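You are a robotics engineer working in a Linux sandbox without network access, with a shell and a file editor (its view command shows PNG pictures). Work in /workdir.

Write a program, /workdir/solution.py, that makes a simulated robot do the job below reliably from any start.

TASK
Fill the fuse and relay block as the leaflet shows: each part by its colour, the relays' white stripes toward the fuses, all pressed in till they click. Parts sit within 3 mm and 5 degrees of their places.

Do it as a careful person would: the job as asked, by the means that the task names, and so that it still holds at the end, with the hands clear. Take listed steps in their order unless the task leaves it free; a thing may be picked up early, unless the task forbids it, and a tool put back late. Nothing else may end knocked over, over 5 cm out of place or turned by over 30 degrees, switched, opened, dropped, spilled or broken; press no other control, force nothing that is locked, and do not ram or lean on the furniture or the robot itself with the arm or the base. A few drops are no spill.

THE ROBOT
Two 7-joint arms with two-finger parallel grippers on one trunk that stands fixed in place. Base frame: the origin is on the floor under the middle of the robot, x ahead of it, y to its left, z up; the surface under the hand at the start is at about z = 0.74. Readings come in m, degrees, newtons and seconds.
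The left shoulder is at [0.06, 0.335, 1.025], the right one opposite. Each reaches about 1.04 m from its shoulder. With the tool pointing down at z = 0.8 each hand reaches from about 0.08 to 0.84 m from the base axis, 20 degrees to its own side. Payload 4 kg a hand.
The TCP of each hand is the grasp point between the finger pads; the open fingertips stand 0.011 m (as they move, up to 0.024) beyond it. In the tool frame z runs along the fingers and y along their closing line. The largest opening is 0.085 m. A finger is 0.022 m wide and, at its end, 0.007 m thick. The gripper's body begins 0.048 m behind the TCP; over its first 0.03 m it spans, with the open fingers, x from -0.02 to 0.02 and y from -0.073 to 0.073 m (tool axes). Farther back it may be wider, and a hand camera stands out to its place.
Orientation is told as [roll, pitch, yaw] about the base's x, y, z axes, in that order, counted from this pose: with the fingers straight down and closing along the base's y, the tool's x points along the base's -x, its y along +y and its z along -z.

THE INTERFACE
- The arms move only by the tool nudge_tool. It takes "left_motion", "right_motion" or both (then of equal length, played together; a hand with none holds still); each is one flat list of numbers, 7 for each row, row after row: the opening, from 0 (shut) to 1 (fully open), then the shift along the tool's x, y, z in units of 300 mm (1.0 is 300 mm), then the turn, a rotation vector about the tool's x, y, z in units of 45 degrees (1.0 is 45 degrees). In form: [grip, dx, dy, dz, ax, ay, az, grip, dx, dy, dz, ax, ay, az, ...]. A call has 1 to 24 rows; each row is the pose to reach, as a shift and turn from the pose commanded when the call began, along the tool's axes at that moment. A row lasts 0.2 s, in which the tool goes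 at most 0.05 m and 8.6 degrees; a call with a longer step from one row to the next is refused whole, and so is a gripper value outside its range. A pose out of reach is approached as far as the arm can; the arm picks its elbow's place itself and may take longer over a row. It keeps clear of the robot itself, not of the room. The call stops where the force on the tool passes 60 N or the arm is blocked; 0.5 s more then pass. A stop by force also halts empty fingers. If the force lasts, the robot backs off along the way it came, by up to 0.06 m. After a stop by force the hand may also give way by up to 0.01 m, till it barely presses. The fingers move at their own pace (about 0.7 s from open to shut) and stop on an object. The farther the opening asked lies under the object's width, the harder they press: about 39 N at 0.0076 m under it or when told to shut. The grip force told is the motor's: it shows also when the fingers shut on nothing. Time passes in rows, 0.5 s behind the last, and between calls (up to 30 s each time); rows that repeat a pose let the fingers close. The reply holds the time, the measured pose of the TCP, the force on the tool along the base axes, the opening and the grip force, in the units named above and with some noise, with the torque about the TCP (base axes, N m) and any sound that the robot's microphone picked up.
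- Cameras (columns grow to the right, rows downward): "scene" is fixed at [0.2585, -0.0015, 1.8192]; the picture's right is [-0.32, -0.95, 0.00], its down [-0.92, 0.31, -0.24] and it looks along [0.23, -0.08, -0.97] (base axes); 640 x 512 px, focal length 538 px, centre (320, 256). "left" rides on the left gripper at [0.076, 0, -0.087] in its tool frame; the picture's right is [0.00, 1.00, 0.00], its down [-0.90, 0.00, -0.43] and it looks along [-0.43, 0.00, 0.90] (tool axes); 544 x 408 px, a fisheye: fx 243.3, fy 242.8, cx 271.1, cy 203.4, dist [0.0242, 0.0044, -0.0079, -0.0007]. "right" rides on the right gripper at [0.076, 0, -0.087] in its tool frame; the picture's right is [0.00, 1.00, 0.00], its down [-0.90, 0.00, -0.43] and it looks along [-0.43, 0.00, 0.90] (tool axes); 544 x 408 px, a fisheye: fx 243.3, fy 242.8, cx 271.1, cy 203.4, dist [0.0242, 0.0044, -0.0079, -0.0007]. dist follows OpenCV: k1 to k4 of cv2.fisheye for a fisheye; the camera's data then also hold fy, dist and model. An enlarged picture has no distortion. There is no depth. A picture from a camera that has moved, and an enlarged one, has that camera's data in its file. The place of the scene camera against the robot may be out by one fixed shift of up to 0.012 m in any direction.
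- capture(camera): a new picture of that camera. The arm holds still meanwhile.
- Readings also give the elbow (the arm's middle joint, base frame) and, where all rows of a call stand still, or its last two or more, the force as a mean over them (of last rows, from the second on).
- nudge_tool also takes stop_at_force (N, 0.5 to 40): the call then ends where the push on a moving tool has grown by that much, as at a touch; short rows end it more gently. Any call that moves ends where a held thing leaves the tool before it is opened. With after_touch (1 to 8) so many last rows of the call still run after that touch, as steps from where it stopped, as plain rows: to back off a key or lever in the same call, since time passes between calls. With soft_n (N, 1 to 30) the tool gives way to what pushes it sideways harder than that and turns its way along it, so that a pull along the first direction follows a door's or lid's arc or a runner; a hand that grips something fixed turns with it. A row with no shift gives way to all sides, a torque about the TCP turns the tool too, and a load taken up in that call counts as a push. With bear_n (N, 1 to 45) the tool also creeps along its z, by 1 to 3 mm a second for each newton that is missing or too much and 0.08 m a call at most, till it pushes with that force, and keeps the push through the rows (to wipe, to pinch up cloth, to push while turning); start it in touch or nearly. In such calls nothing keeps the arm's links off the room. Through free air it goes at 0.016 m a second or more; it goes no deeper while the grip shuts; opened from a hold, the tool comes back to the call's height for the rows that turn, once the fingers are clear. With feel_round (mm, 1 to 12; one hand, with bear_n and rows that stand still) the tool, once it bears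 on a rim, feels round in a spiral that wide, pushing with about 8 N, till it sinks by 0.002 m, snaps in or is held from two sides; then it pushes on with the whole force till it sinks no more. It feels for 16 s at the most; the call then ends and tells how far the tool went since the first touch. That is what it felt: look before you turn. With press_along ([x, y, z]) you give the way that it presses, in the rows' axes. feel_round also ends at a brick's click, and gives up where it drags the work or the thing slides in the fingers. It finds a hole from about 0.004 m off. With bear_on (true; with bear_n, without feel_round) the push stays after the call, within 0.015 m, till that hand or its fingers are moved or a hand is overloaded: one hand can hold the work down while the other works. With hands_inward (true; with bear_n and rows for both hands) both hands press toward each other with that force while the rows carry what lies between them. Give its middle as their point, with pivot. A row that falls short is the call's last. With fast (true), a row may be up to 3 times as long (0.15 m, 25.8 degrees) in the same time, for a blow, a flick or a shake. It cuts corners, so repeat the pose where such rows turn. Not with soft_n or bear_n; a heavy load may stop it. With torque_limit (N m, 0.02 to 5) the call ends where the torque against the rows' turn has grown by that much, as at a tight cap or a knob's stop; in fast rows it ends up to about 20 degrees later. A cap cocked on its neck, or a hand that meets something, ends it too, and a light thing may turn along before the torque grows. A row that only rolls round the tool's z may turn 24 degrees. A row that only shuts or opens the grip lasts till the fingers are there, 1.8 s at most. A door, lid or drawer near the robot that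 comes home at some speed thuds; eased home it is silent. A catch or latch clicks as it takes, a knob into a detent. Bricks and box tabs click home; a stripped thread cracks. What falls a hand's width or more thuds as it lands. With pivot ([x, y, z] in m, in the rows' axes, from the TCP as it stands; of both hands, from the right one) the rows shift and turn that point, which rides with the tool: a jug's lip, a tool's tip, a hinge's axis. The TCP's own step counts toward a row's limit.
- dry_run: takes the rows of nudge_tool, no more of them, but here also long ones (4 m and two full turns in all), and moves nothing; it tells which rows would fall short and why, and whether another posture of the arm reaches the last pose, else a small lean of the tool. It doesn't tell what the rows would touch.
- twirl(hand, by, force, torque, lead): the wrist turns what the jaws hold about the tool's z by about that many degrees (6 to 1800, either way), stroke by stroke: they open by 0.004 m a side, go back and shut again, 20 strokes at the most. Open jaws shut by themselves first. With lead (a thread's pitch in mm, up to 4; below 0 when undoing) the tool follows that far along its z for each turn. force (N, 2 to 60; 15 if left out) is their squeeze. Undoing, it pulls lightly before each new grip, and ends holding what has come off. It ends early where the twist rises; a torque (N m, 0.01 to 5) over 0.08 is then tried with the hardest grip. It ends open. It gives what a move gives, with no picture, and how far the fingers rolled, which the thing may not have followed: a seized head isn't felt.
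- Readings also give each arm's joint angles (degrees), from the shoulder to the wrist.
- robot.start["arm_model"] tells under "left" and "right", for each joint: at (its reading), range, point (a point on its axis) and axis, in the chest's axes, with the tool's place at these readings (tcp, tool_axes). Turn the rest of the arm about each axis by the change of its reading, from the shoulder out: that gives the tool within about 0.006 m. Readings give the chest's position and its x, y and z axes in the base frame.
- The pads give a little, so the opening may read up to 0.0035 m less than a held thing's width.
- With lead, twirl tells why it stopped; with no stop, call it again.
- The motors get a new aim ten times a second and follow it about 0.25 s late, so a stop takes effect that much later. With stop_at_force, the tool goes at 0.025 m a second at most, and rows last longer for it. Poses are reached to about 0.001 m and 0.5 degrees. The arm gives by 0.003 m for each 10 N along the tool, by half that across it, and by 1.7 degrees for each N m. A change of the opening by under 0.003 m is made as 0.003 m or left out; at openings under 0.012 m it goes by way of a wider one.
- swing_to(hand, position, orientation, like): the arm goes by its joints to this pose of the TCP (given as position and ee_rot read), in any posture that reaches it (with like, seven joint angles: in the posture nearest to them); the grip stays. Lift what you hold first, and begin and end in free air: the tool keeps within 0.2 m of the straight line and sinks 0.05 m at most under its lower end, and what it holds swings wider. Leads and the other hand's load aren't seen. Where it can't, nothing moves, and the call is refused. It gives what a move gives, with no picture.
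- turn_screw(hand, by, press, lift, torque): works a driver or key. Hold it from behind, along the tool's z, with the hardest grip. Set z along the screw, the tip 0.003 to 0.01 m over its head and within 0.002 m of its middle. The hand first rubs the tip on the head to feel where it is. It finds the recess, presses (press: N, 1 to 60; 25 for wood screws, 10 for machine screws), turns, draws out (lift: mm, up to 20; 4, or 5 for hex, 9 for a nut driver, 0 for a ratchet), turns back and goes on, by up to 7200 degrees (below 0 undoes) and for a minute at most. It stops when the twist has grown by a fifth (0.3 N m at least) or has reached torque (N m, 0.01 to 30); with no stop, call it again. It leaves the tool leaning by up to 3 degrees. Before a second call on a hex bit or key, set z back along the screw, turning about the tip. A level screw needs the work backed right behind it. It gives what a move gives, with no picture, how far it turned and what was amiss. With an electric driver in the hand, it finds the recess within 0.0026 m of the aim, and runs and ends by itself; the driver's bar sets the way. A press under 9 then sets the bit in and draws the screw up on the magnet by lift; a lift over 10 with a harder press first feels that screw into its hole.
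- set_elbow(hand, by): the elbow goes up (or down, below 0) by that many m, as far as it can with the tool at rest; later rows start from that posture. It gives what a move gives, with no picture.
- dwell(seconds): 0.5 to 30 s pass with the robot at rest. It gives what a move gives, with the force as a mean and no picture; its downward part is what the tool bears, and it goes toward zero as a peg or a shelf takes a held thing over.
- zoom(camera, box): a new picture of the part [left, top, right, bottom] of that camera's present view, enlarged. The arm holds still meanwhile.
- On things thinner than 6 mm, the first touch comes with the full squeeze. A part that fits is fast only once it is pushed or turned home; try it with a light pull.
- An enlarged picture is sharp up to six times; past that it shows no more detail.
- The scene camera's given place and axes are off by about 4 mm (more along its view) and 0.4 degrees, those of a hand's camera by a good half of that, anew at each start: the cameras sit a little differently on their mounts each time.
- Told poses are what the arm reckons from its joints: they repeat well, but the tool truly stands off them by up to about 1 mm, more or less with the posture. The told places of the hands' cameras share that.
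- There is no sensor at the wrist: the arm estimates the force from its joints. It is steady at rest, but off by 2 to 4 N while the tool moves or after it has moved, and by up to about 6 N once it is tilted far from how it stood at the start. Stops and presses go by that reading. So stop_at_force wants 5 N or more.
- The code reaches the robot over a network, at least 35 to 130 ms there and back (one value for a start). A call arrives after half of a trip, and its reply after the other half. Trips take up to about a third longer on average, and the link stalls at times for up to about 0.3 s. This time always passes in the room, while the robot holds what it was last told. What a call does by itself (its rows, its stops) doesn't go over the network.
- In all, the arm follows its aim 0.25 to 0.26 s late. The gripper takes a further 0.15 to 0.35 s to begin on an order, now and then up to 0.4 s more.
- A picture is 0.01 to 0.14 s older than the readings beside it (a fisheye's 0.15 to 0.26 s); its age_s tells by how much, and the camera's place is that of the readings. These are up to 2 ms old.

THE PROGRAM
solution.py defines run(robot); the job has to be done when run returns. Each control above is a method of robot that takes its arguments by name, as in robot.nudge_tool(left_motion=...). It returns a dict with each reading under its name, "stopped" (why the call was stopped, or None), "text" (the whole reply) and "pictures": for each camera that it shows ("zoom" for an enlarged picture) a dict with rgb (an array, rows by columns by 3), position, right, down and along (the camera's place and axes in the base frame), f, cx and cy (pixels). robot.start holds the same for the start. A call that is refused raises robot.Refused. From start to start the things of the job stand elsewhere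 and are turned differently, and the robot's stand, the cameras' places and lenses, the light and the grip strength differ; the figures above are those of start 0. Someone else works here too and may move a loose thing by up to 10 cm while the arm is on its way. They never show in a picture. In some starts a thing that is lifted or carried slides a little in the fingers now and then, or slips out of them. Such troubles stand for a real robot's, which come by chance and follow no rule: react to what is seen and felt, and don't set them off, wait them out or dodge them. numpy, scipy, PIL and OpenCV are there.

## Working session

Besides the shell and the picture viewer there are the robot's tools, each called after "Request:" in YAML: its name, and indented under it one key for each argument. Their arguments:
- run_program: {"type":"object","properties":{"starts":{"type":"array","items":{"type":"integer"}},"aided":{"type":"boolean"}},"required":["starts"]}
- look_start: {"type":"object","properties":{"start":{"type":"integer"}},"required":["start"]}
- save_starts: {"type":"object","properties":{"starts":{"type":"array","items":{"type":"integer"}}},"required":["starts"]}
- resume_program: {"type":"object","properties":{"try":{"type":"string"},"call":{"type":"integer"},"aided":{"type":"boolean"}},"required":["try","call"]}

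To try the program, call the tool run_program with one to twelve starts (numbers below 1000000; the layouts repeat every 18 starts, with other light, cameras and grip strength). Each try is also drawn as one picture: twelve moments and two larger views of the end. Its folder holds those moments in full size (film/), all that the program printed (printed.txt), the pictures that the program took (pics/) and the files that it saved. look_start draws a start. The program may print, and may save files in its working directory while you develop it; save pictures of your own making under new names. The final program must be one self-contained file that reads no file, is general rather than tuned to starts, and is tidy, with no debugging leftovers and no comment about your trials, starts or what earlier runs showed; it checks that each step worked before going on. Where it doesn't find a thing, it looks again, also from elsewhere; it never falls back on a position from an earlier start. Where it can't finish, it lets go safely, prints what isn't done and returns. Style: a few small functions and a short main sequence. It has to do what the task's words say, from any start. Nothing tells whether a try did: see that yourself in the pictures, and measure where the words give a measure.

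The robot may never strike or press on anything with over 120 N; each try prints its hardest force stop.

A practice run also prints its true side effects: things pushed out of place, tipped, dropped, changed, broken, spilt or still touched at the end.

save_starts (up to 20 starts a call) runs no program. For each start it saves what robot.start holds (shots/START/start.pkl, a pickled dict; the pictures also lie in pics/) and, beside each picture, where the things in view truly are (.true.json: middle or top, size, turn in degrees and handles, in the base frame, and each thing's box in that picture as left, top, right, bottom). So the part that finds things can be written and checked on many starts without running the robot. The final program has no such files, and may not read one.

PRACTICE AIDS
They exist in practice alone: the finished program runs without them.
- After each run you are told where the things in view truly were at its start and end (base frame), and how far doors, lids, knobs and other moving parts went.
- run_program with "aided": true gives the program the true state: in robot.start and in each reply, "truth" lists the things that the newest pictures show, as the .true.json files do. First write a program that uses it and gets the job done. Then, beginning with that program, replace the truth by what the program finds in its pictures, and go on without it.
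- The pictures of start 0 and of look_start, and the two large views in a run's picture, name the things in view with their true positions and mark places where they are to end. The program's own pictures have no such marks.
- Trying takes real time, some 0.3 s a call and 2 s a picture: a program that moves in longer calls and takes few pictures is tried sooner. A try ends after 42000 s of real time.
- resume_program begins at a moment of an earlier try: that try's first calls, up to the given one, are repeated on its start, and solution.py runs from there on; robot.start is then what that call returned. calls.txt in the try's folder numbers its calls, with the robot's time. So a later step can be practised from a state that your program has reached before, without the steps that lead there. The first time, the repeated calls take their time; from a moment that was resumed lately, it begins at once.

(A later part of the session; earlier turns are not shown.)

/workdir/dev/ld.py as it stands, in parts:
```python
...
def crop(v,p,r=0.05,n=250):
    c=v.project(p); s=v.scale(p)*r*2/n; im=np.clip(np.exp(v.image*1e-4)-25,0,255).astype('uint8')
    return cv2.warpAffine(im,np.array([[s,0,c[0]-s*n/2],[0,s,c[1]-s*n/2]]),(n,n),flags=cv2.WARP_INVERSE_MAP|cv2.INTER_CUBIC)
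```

Request:
resume_program:
  try: "047_start1089"
  call: 1186
  aided: true

```text
start 1089: the program ran to its end; ended at 1972 s after 14 calls; force stops 0; side effects: none; picture: runs/052_start1089/film.png
truly, at the start (base frame, m): black cube relay middle [0.641, 0.387, 0.766], turned -89.0 degrees; blue cube relay middle [0.828, 0.29, 0.754], turned 63.0 degrees; grey cube relay middle [0.642, 0.331, 0.766], turned -89.0 degrees; black cube relay middle [0.698, 0.332, 0.766], turned -89.0 degrees; blue cube relay middle [0.701, 0.206, 0.754], turned 175.0 degrees; yellow blade fuse middle [0.635, -0.265, 0.763], turned -90.0 degrees; red blade fuse middle [0.869, -0.301, 0.744], turned 76.0 degrees; green blade fuse middle [0.761, -0.213, 0.744], turned 105.0 degrees; orange blade fuse middle [0.699, -0.415, 0.744], turned 46.0 degrees; yellow blade fuse middle [0.768, -0.147, 0.744], turned -7.0 degrees; blue blade fuse middle [0.635, -0.209, 0.763], turned -90.0 degrees; green cartridge fuse middle [0.514, -0.374, 0.747], turned -74.0 degrees; pink cartridge fuse middle [0.612, 0.198, 0.749], turned -134.0 degrees; yellow cartridge fuse middle [0.528, 0.274, 0.747], turned -49.0 degrees; pink cartridge fuse middle [0.559, -0.159, 0.747], turned -159.0 degrees; red cartridge fuse middle [0.535, -0.301, 0.747], turned -28.0 degrees
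truly, at the end (base frame, m): black cube relay middle [0.691, -0.002, 0.793], turned -90.0 degrees; blue cube relay middle [0.691, 0.09, 0.793], turned -91.0 degrees; grey cube relay middle [0.691, 0.044, 0.793], turned -90.0 degrees; black cube relay middle [0.691, 0.136, 0.793], turned -90.0 degrees; blue cube relay middle [0.691, -0.048, 0.793], turned -90.0 degrees; yellow blade fuse middle [0.635, -0.013, 0.79], turned 90.0 degrees; red blade fuse middle [0.635, 0.101, 0.79], turned -90.0 degrees; green blade fuse middle [0.635, 0.063, 0.79], turned -90.0 degrees; orange blade fuse middle [0.635, 0.025, 0.79], turned -90.0 degrees; yellow blade fuse middle [0.635, 0.139, 0.79], turned 90.0 degrees; blue blade fuse middle [0.635, -0.051, 0.79], turned -90.0 degrees; green cartridge fuse middle [0.581, 0.136, 0.789], turned 91.0 degrees; pink cartridge fuse middle [0.581, -0.002, 0.789], turned -89.0 degrees; yellow cartridge fuse middle [0.581, 0.044, 0.788], turned 90.0 degrees; pink cartridge fuse middle [0.581, 0.09, 0.788], turned 89.0 degrees; red cartridge fuse middle [0.581, -0.048, 0.789], turned 89.0 degrees
checked 1089 16
```

Request:
resume_program:
  try: "047_start1087"
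  call: 1055
  aided: true

```text
start 1087: the program ran to its end; ended at 1828 s after 14 calls; force stops 0; side effects: none; picture: runs/053_start1087/film.png
truly, at the start (base frame, m): black cube relay middle [0.587, 0.341, 0.766], turned -80.0 degrees; blue cube relay middle [0.628, 0.452, 0.754], turned -11.0 degrees; grey cube relay middle [0.597, 0.286, 0.766], turned -80.0 degrees; black cube relay middle [0.749, 0.29, 0.754], turned -86.0 degrees; blue cube relay middle [0.769, 0.16, 0.754], turned -83.0 degrees; yellow blade fuse middle [0.635, -0.265, 0.763], turned -90.0 degrees; red blade fuse middle [0.691, -0.321, 0.763], turned -90.0 degrees; green blade fuse middle [0.773, -0.115, 0.744], turned 154.0 degrees; orange blade fuse middle [0.506, -0.407, 0.744], turned -79.0 degrees; yellow blade fuse middle [0.691, -0.265, 0.763], turned -90.0 degrees; blue blade fuse middle [0.635, -0.209, 0.763], turned -90.0 degrees; green cartridge fuse middle [0.544, -0.378, 0.749], turned 103.0 degrees; pink cartridge fuse middle [0.606, 0.231, 0.772], turned -80.0 degrees; yellow cartridge fuse middle [0.543, 0.227, 0.765], turned -42.0 degrees; pink cartridge fuse middle [0.582, -0.161, 0.747], turned 66.0 degrees; red cartridge fuse middle [0.48, -0.292, 0.747], turned 12.0 degrees
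truly, at the end (base frame, m): black cube relay middle [0.691, -0.002, 0.793], turned -90.0 degrees; blue cube relay middle [0.691, -0.048, 0.793], turned -90.0 degrees; grey cube relay middle [0.691, 0.044, 0.793], turned -90.0 degrees; black cube relay middle [0.691, 0.136, 0.793], turned -90.0 degrees; blue cube relay middle [0.691, 0.09, 0.793], turned -90.0 degrees; yellow blade fuse middle [0.635, 0.139, 0.79], turned -90.0 degrees; red blade fuse middle [0.635, 0.101, 0.79], turned -90.0 degrees; green blade fuse middle [0.635, 0.063, 0.79], turned -90.0 degrees; orange blade fuse middle [0.635, 0.025, 0.79], turned -90.0 degrees; yellow blade fuse middle [0.635, -0.013, 0.79], turned 90.0 degrees; blue blade fuse middle [0.635, -0.051, 0.79], turned -90.0 degrees; green cartridge fuse middle [0.581, 0.136, 0.788], turned 91.0 degrees; pink cartridge fuse middle [0.581, -0.002, 0.789], turned -89.0 degrees; yellow cartridge fuse middle [0.581, 0.044, 0.789], turned 89.0 degrees; pink cartridge fuse middle [0.581, 0.09, 0.789], turned 91.0 degrees; red cartridge fuse middle [0.581, -0.048, 0.789], turned 92.0 degrees
checked 1087 16
```

Request:
resume_program:
  try: "047_start1085"
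  call: 1025
  aided: true

```text
start 1085: the program ran to its end; ended at 1724 s after 14 calls; force stops 0; side effects: none; picture: runs/054_start1085/film.png
truly, at the start (base frame, m): black cube relay middle [0.573, 0.384, 0.766], turned -86.0 degrees; blue cube relay middle [0.629, 0.387, 0.766], turned -86.0 degrees; grey cube relay middle [0.577, 0.328, 0.766], turned -86.0 degrees; black cube relay middle [0.633, 0.331, 0.766], turned -86.0 degrees; blue cube relay middle [0.636, 0.275, 0.766], turned -86.0 degrees; yellow blade fuse middle [0.585, -0.265, 0.763], turned -90.0 degrees; red blade fuse middle [0.737, -0.389, 0.744], turned -74.0 degrees; green blade fuse middle [0.641, -0.209, 0.763], turned -90.0 degrees; orange blade fuse middle [0.585, -0.321, 0.763], turned -90.0 degrees; yellow blade fuse middle [0.684, -0.145, 0.744], turned -92.0 degrees; blue blade fuse middle [0.601, -0.146, 0.744], turned 24.0 degrees; green cartridge fuse middle [0.444, -0.325, 0.747], turned 164.0 degrees; pink cartridge fuse middle [0.587, 0.186, 0.747], turned 89.0 degrees; yellow cartridge fuse middle [0.451, 0.162, 0.747], turned -154.0 degrees; pink cartridge fuse middle [0.486, -0.16, 0.747], turned -60.0 degrees; red cartridge fuse middle [0.467, -0.235, 0.747], turned 71.0 degrees
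truly, at the end (base frame, m): black cube relay middle [0.641, -0.002, 0.793], turned -90.0 degrees; blue cube relay middle [0.641, -0.048, 0.793], turned -90.0 degrees; grey cube relay middle [0.641, 0.044, 0.793], turned -90.0 degrees; black cube relay middle [0.641, 0.136, 0.794], turned -89.0 degrees; blue cube relay middle [0.641, 0.09, 0.793], turned -90.0 degrees; yellow blade fuse middle [0.585, -0.013, 0.79], turned -90.0 degrees; red blade fuse middle [0.585, 0.101, 0.79], turned -90.0 degrees; green blade fuse middle [0.585, 0.063, 0.79], turned 90.0 degrees; orange blade fuse middle [0.585, 0.025, 0.79], turned -90.0 degrees; yellow blade fuse middle [0.585, 0.139, 0.79], turned -90.0 degrees; blue blade fuse middle [0.585, -0.051, 0.79], turned -90.0 degrees; green cartridge fuse middle [0.531, 0.136, 0.788], turned 90.0 degrees; pink cartridge fuse middle [0.531, -0.002, 0.789], turned -91.0 degrees; yellow cartridge fuse middle [0.531, 0.044, 0.789], turned 89.0 degrees; pink cartridge fuse middle [0.531, 0.09, 0.789], turned 91.0 degrees; red cartridge fuse middle [0.531, -0.048, 0.789], turned 90.0 degrees
checked 1085 16
```

Request:
resume_program:
  try: "047_start1082"
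  call: 1007
  aided: true

```text
start 1082: the program ran to its end; ended at 1697 s after 14 calls; force stops 0; side effects: none; picture: runs/055_start1082/film.png
truly, at the start (base frame, m): black cube relay middle [0.585, 0.411, 0.766], turned -90.0 degrees; blue cube relay middle [0.809, 0.366, 0.754], turned 178.0 degrees; grey cube relay middle [0.585, 0.355, 0.766], turned -90.0 degrees; black cube relay middle [0.733, 0.359, 0.754], turned -57.0 degrees; blue cube relay middle [0.713, 0.29, 0.754], turned -112.0 degrees; yellow blade fuse middle [0.604, -0.203, 0.763], turned -96.0 degrees; red blade fuse middle [0.654, -0.264, 0.763], turned -96.0 degrees; green blade fuse middle [0.665, -0.153, 0.763], turned -96.0 degrees; orange blade fuse middle [0.596, -0.38, 0.744], turned -85.0 degrees; yellow blade fuse middle [0.66, -0.209, 0.763], turned -96.0 degrees; blue blade fuse middle [0.609, -0.147, 0.763], turned -96.0 degrees; green cartridge fuse middle [0.5, -0.331, 0.747], turned -4.0 degrees; pink cartridge fuse middle [0.621, 0.277, 0.765], turned 163.0 degrees; yellow cartridge fuse middle [0.493, 0.245, 0.749], turned -103.0 degrees; pink cartridge fuse middle [0.546, -0.131, 0.765], turned -46.0 degrees; red cartridge fuse middle [0.456, -0.179, 0.747], turned -33.0 degrees
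truly, at the end (base frame, m): black cube relay middle [0.641, 0.048, 0.793], turned -90.0 degrees; blue cube relay middle [0.641, 0.002, 0.793], turned -90.0 degrees; grey cube relay middle [0.641, 0.094, 0.793], turned -90.0 degrees; black cube relay middle [0.641, 0.186, 0.793], turned -90.0 degrees; blue cube relay middle [0.641, 0.14, 0.793], turned -90.0 degrees; yellow blade fuse middle [0.585, 0.037, 0.79], turned 90.0 degrees; red blade fuse middle [0.585, 0.151, 0.79], turned -90.0 degrees; green blade fuse middle [0.585, 0.113, 0.79], turned -90.0 degrees; orange blade fuse middle [0.585, 0.075, 0.79], turned -90.0 degrees; yellow blade fuse middle [0.585, 0.189, 0.79], turned -90.0 degrees; blue blade fuse middle [0.585, -0.001, 0.79], turned -90.0 degrees; green cartridge fuse middle [0.531, 0.186, 0.789], turned 89.0 degrees; pink cartridge fuse middle [0.531, 0.14, 0.789], turned 89.0 degrees; yellow cartridge fuse middle [0.531, 0.094, 0.789], turned 91.0 degrees; pink cartridge fuse middle [0.531, 0.048, 0.789], turned 91.0 degrees; red cartridge fuse middle [0.531, 0.002, 0.789], turned 90.0 degrees
checked 1082 16
```

Request:
resume_program:
  try: "047_start1080"
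  call: 1343
  aided: true

```text
start 1080: the program ran to its end; ended at 2319 s after 14 calls; force stops 0; side effects: none; picture: runs/056_start1080/film.png
truly, at the start (base frame, m): black cube relay middle [0.549, 0.368, 0.754], turned -132.0 degrees; blue cube relay middle [0.711, 0.345, 0.754], turned -122.0 degrees; grey cube relay middle [0.591, 0.19, 0.766], turned -91.0 degrees; black cube relay middle [0.647, 0.189, 0.766], turned -91.0 degrees; blue cube relay middle [0.646, 0.133, 0.766], turned -91.0 degrees; yellow blade fuse middle [0.536, -0.387, 0.763], turned -84.0 degrees; red blade fuse middle [0.726, -0.437, 0.744], turned -136.0 degrees; green blade fuse middle [0.697, -0.26, 0.744], turned -3.0 degrees; orange blade fuse middle [0.542, -0.442, 0.763], turned -84.0 degrees; yellow blade fuse middle [0.674, -0.367, 0.744], turned -1.0 degrees; blue blade fuse middle [0.46, -0.171, 0.744], turned 147.0 degrees; green cartridge fuse middle [0.501, -0.434, 0.765], turned 162.0 degrees; pink cartridge fuse middle [0.586, 0.118, 0.765], turned -12.0 degrees; yellow cartridge fuse middle [0.503, 0.095, 0.747], turned 81.0 degrees; pink cartridge fuse middle [0.438, -0.294, 0.747], turned 46.0 degrees; red cartridge fuse middle [0.479, -0.37, 0.765], turned 1.0 degrees
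truly, at the end (base frame, m): black cube relay middle [0.641, 0.036, 0.793], turned -91.0 degrees; blue cube relay middle [0.641, -0.148, 0.793], turned -90.0 degrees; grey cube relay middle [0.641, -0.056, 0.793], turned -90.0 degrees; black cube relay middle [0.641, -0.102, 0.793], turned -90.0 degrees; blue cube relay middle [0.641, -0.01, 0.793], turned -90.0 degrees; yellow blade fuse middle [0.585, -0.113, 0.79], turned -90.0 degrees; red blade fuse middle [0.585, 0.001, 0.79], turned 90.0 degrees; green blade fuse middle [0.585, -0.037, 0.79], turned -90.0 degrees; orange blade fuse middle [0.585, -0.075, 0.79], turned -90.0 degrees; yellow blade fuse middle [0.585, 0.039, 0.79], turned 90.0 degrees; blue blade fuse middle [0.585, -0.151, 0.79], turned -90.0 degrees; green cartridge fuse middle [0.531, 0.036, 0.789], turned 90.0 degrees; pink cartridge fuse middle [0.531, -0.01, 0.789], turned -90.0 degrees; yellow cartridge fuse middle [0.531, -0.056, 0.789], turned 89.0 degrees; pink cartridge fuse middle [0.531, -0.102, 0.789], turned -90.0 degrees; red cartridge fuse middle [0.531, -0.148, 0.789], turned -91.0 degrees
checked 1080 16
```

Request:
resume_program:
  try: "047_start1084"
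  call: 1107
  aided: true

```text
start 1084: the program ran to its end; ended at 1952 s after 14 calls; force stops 0; side effects: none; picture: runs/057_start1084/film.png
truly, at the start (base frame, m): black cube relay middle [0.604, 0.339, 0.766], turned -84.0 degrees; blue cube relay middle [0.68, 0.443, 0.754], turned 120.0 degrees; grey cube relay middle [0.609, 0.283, 0.766], turned -84.0 degrees; black cube relay middle [0.745, 0.262, 0.754], turned 146.0 degrees; blue cube relay middle [0.771, 0.199, 0.754], turned -52.0 degrees; yellow blade fuse middle [0.635, -0.265, 0.763], turned -90.0 degrees; red blade fuse middle [0.772, -0.34, 0.744], turned 171.0 degrees; green blade fuse middle [0.683, -0.16, 0.745], turned 108.0 degrees; orange blade fuse middle [0.502, -0.311, 0.744], turned 64.0 degrees; yellow blade fuse middle [0.881, -0.221, 0.744], turned 22.0 degrees; blue blade fuse middle [0.644, -0.159, 0.744], turned 132.0 degrees; green cartridge fuse middle [0.582, -0.381, 0.747], turned -180.0 degrees; pink cartridge fuse middle [0.641, 0.243, 0.765], turned -86.0 degrees; yellow cartridge fuse middle [0.489, 0.196, 0.747], turned 157.0 degrees; pink cartridge fuse middle [0.546, -0.161, 0.747], turned 144.0 degrees; red cartridge fuse middle [0.519, -0.289, 0.75], turned -102.0 degrees
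truly, at the end (base frame, m): black cube relay middle [0.691, -0.002, 0.793], turned -90.0 degrees; blue cube relay middle [0.691, 0.09, 0.793], turned -90.0 degrees; grey cube relay middle [0.691, 0.044, 0.793], turned -90.0 degrees; black cube relay middle [0.691, 0.136, 0.793], turned -90.0 degrees; blue cube relay middle [0.691, -0.048, 0.793], turned -90.0 degrees; yellow blade fuse middle [0.635, -0.013, 0.79], turned 90.0 degrees; red blade fuse middle [0.635, 0.101, 0.79], turned -90.0 degrees; green blade fuse middle [0.635, 0.063, 0.79], turned 90.0 degrees; orange blade fuse middle [0.635, 0.025, 0.79], turned -90.0 degrees; yellow blade fuse middle [0.635, 0.139, 0.79], turned -90.0 degrees; blue blade fuse middle [0.635, -0.051, 0.79], turned -90.0 degrees; green cartridge fuse middle [0.581, 0.136, 0.789], turned 90.0 degrees; pink cartridge fuse middle [0.581, -0.002, 0.789], turned 90.0 degrees; yellow cartridge fuse middle [0.581, 0.044, 0.788], turned -91.0 degrees; pink cartridge fuse middle [0.581, 0.09, 0.789], turned 91.0 degrees; red cartridge fuse middle [0.581, -0.048, 0.789], turned -90.0 degrees
checked 1084 16
```

Request:
resume_program:
  try: "047_start1090"
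  call: 1159
  aided: true

```text
start 1090: the program ran to its end; ended at 1952 s after 14 calls; force stops 0; side effects: none; picture: runs/058_start1090/film.png
truly, at the start (base frame, m): black cube relay middle [0.593, 0.331, 0.754], turned -171.0 degrees; blue cube relay middle [0.787, 0.257, 0.754], turned 104.0 degrees; grey cube relay middle [0.585, 0.205, 0.766], turned -90.0 degrees; black cube relay middle [0.641, 0.205, 0.766], turned -90.0 degrees; blue cube relay middle [0.713, 0.051, 0.754], turned -136.0 degrees; yellow blade fuse middle [0.585, -0.365, 0.763], turned -90.0 degrees; red blade fuse middle [0.641, -0.421, 0.763], turned -90.0 degrees; green blade fuse middle [0.699, -0.173, 0.744], turned -174.0 degrees; orange blade fuse middle [0.647, -0.516, 0.744], turned 65.0 degrees; yellow blade fuse middle [0.731, -0.362, 0.744], turned -45.0 degrees; blue blade fuse middle [0.585, -0.309, 0.763], turned -90.0 degrees; green cartridge fuse middle [0.469, -0.438, 0.747], turned -10.0 degrees; pink cartridge fuse middle [0.553, 0.102, 0.749], turned -169.0 degrees; yellow cartridge fuse middle [0.477, 0.111, 0.747], turned 40.0 degrees; pink cartridge fuse middle [0.47, -0.282, 0.747], turned -14.0 degrees; red cartridge fuse middle [0.481, -0.387, 0.747], turned 75.0 degrees
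truly, at the end (base frame, m): black cube relay middle [0.641, 0.036, 0.793], turned -90.0 degrees; blue cube relay middle [0.641, -0.148, 0.793], turned -90.0 degrees; grey cube relay middle [0.641, -0.056, 0.793], turned -90.0 degrees; black cube relay middle [0.641, -0.102, 0.793], turned -90.0 degrees; blue cube relay middle [0.641, -0.01, 0.793], turned -90.0 degrees; yellow blade fuse middle [0.585, -0.113, 0.79], turned -90.0 degrees; red blade fuse middle [0.585, 0.001, 0.79], turned -90.0 degrees; green blade fuse middle [0.585, -0.037, 0.79], turned -90.0 degrees; orange blade fuse middle [0.585, -0.075, 0.79], turned -90.0 degrees; yellow blade fuse middle [0.585, 0.039, 0.79], turned -90.0 degrees; blue blade fuse middle [0.585, -0.151, 0.79], turned -90.0 degrees; green cartridge fuse middle [0.531, 0.036, 0.789], turned 89.0 degrees; pink cartridge fuse middle [0.531, -0.01, 0.789], turned 89.0 degrees; yellow cartridge fuse middle [0.531, -0.056, 0.789], turned 89.0 degrees; pink cartridge fuse middle [0.531, -0.102, 0.789], turned 91.0 degrees; red cartridge fuse middle [0.531, -0.148, 0.789], turned 89.0 degrees
checked 1090 16
```

```bash
cd /workdir; cp dev/final.py solution.py; md5sum solution.py runs/047_start1080/solution.py; cd dev; python plugs.py ../runs/049_* ../runs/05[0-8]_* | sed -E 's/off mm.*deg \[.*\] \|/|/; s/ block.*//'; for r in ../runs/049_* ../runs/05[0-8]_*; do echo ${r##*start} parts $(wc -l < $r/end.txt) max tilt $(sed -E 's/.*\] -?[0-9.]+ ([0-9]+) \[.*/\1/' $r/end.txt | sort -n | tail -1); done; python - <<'E'
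import cv2,numpy as np
rows=np.vstack([cv2.imread(f'/tmp/plugs{k}.png') for k in range(4)])
t=[cv2.resize(rows[400*i:400*i+400,800:1200],(260,260),interpolation=cv2.INTER_AREA) for i in range(10)]
cv2.imwrite('/tmp/plugs_all.png',np.vstack([np.hstack(t[:5]),np.hstack(t[5:])]))
E
cat ../runs/047_*/printed.txt | sed -E 's/the [a-z]+ (relay|blade|cartridge|plug)/X/' | sort | uniq -c; grep -l slipped ../runs/047_*/printed.txt | wc -l; grep -nE "open\(|pickle|truth|DEBUG" ../solution.py
```

```text
0eeafd4a6c3ac2542074b99226ede70f  solution.py
0eeafd4a6c3ac2542074b99226ede70f  runs/047_start1080/solution.py
1095 white plug |0.7 mm 0.5 deg| fit 0.81
1095 brown plug |0.4 mm 0.6 deg| fit 0.87
1094 white plug |0.5 mm 0.3 deg| fit 0.88
1094 brown plug |0.4 mm 0.2 deg| fit 0.90
1091 white plug |0.6 mm 0.2 deg| fit 0.84
1091 brown plug |0.7 mm 0.9 deg| fit 0.86
1089 white plug |0.8 mm 0.2 deg| fit 0.83
1089 brown plug |0.2 mm 0.5 deg| fit 0.88
1087 white plug |0.4 mm 0.2 deg| fit 0.91
1087 brown plug |0.4 mm 0.5 deg| fit 0.93
1085 white plug |0.8 mm 0.2 deg| fit 0.87
1085 brown plug |0.3 mm 0.4 deg| fit 0.88
1082 white plug |1.1 mm 0.7 deg| fit 0.81
1082 brown plug |2.4 mm 7.2 deg| fit 0.31
1080 white plug |1.0 mm 0.7 deg| fit 0.84
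1080 brown plug |0.3 mm 0.3 deg| fit 0.85
1084 white plug |0.4 mm 0.8 deg| fit 0.69
1084 brown plug |1.8 mm 0.6 deg| fit 0.67
1090 white plug |0.6 mm 0.1 deg| fit 0.89
1090 brown plug |0.2 mm 0.6 deg| fit 0.92
1095 parts 16 max tilt 1
1094 parts 16 max tilt 1
1091 parts 16 max tilt 1
1089 parts 16 max tilt 1
1087 parts 16 max tilt 1
1085 parts 16 max tilt 2
1082 parts 16 max tilt 1
1080 parts 16 max tilt 1
1084 parts 16 max tilt 1
1090 parts 16 max tilt 1
      1 X is gone
     11 X slipped out
      1 it found no way there; nothing moved
      6 no hold on X
6
```

View /tmp/plugs_all.png

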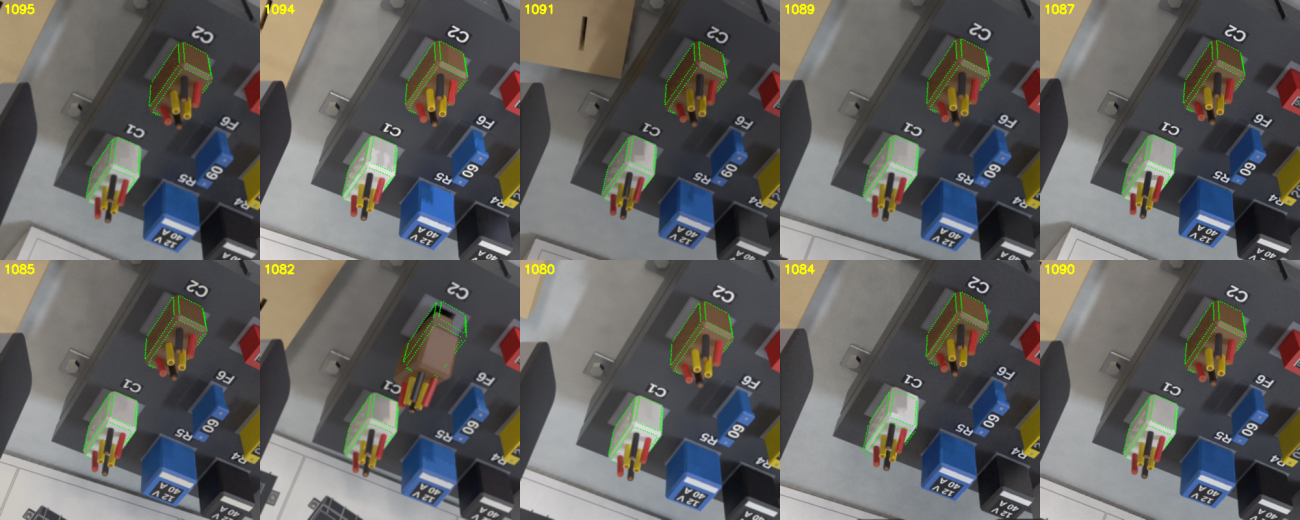

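```bash
cd /workdir; python - <<'E'
import glob
from PIL import Image, ImageDraw
sheet=Image.new('RGB',(1280,400))
for i,r in enumerate(('047','055')):
    p=sorted(glob.glob(f'runs/{r}_start1082/film/*.png'))[-1]; im=Image.open(p).convert('RGB')
    ImageDraw.Draw(im).text((5,5),('original ','replay ')[i]+p.split('/')[-1],fill=(255,255,0)); sheet.paste(im,(640*i,0))
sheet.save('/tmp/c.png')
E
tail -32 runs/047_start1082/calls.txt | awk '{printf "%s:%s ", $1, ($4=="zoom"?"Z":sprintf("%.1f",$2-p)); p=$2}'; ls runs/047_start1082/pics/*.png | sed 's/.*\///' | sort -n | tail -4
```

```text
976:1621.1 977:1.4 978:2.0 979:4.3 980:3.8 981:Z 982:Z 983:1.9 984:1.2 985:1.2 986:Z 987:1.8 988:1.4 989:1.2 990:1.6 991:1.8 992:1.8 993:1.7 994:1.8 995:1.7 996:2.0 997:1.4 998:3.6 999:2.2 1000:2.0 1001:1.8 1002:1.7 1003:1.8 1004:1.8 1005:1.8 1006:3.6 1007:3.4 1030_zoom.png
1041_zoom.png
1042_zoom.png
1046_zoom.png
```

View /tmp/c.png

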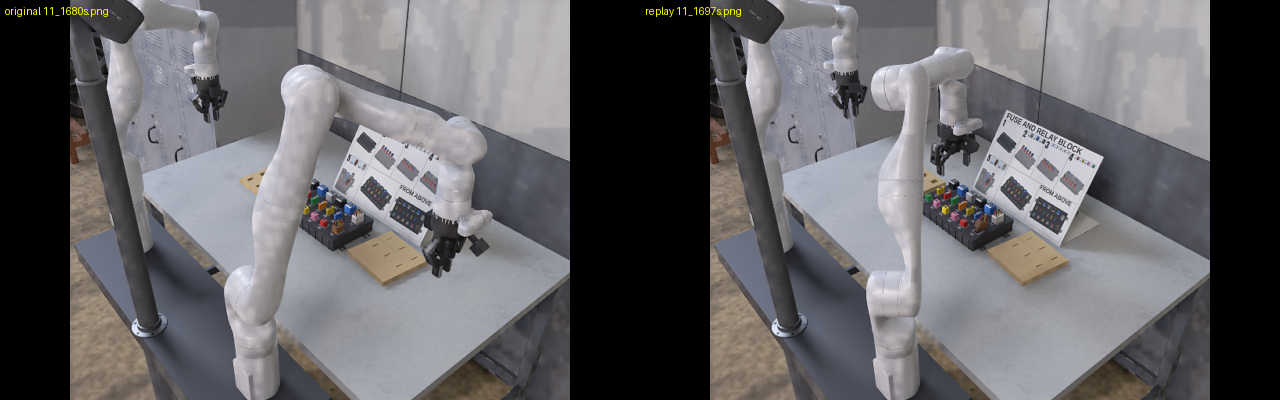

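```bash
cd /workdir; python - <<'E'
import glob
from PIL import Image, ImageDraw
sheet=Image.new('RGB',(1440,480))
for i,r in enumerate(('047','055')):
    im=Image.open(sorted(glob.glob(f'runs/{r}_start1082/film/*.png'))[-1]).convert('RGB').crop((315,195,375,255)).resize((480,480),Image.LANCZOS)
    ImageDraw.Draw(im).text((5,5),('original','replay')[i],fill=(255,255,0)); sheet.paste(im,(480*i,0))
im=Image.open('runs/047_start1082/film.png').convert('RGB').crop((820,780,1040,1000)).resize((480,480),Image.LANCZOS)
ImageDraw.Draw(im).text((5,5),'original, hand camera',fill=(255,255,0)); sheet.paste(im,(960,0))
sheet.save('/tmp/c2.png')
E
```

```text
(no output)
```

View /tmp/c2.png

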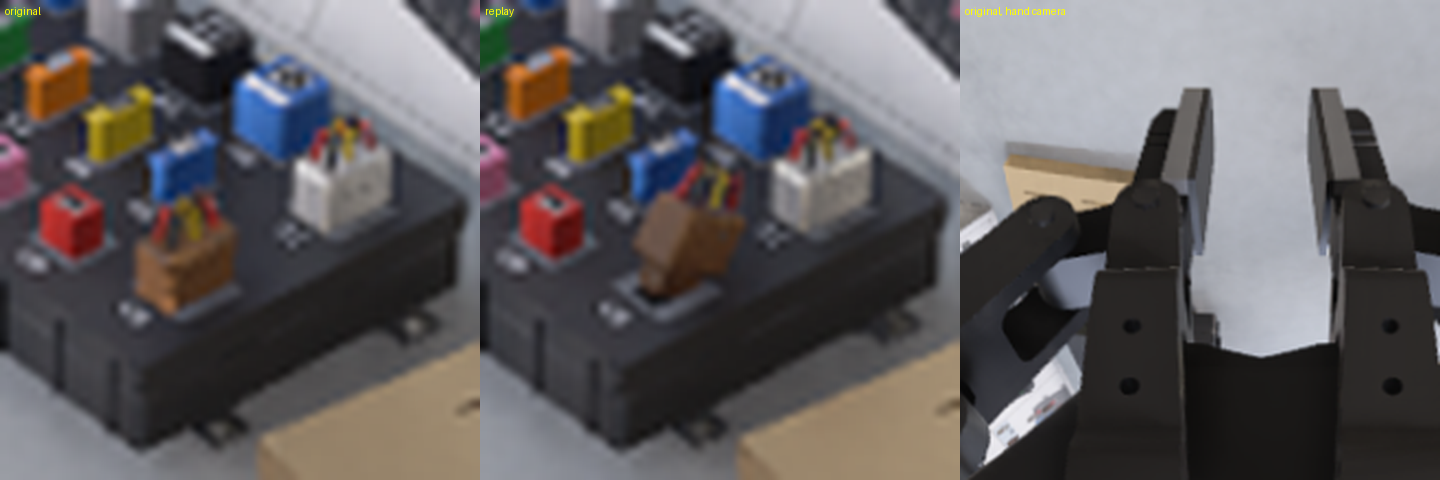

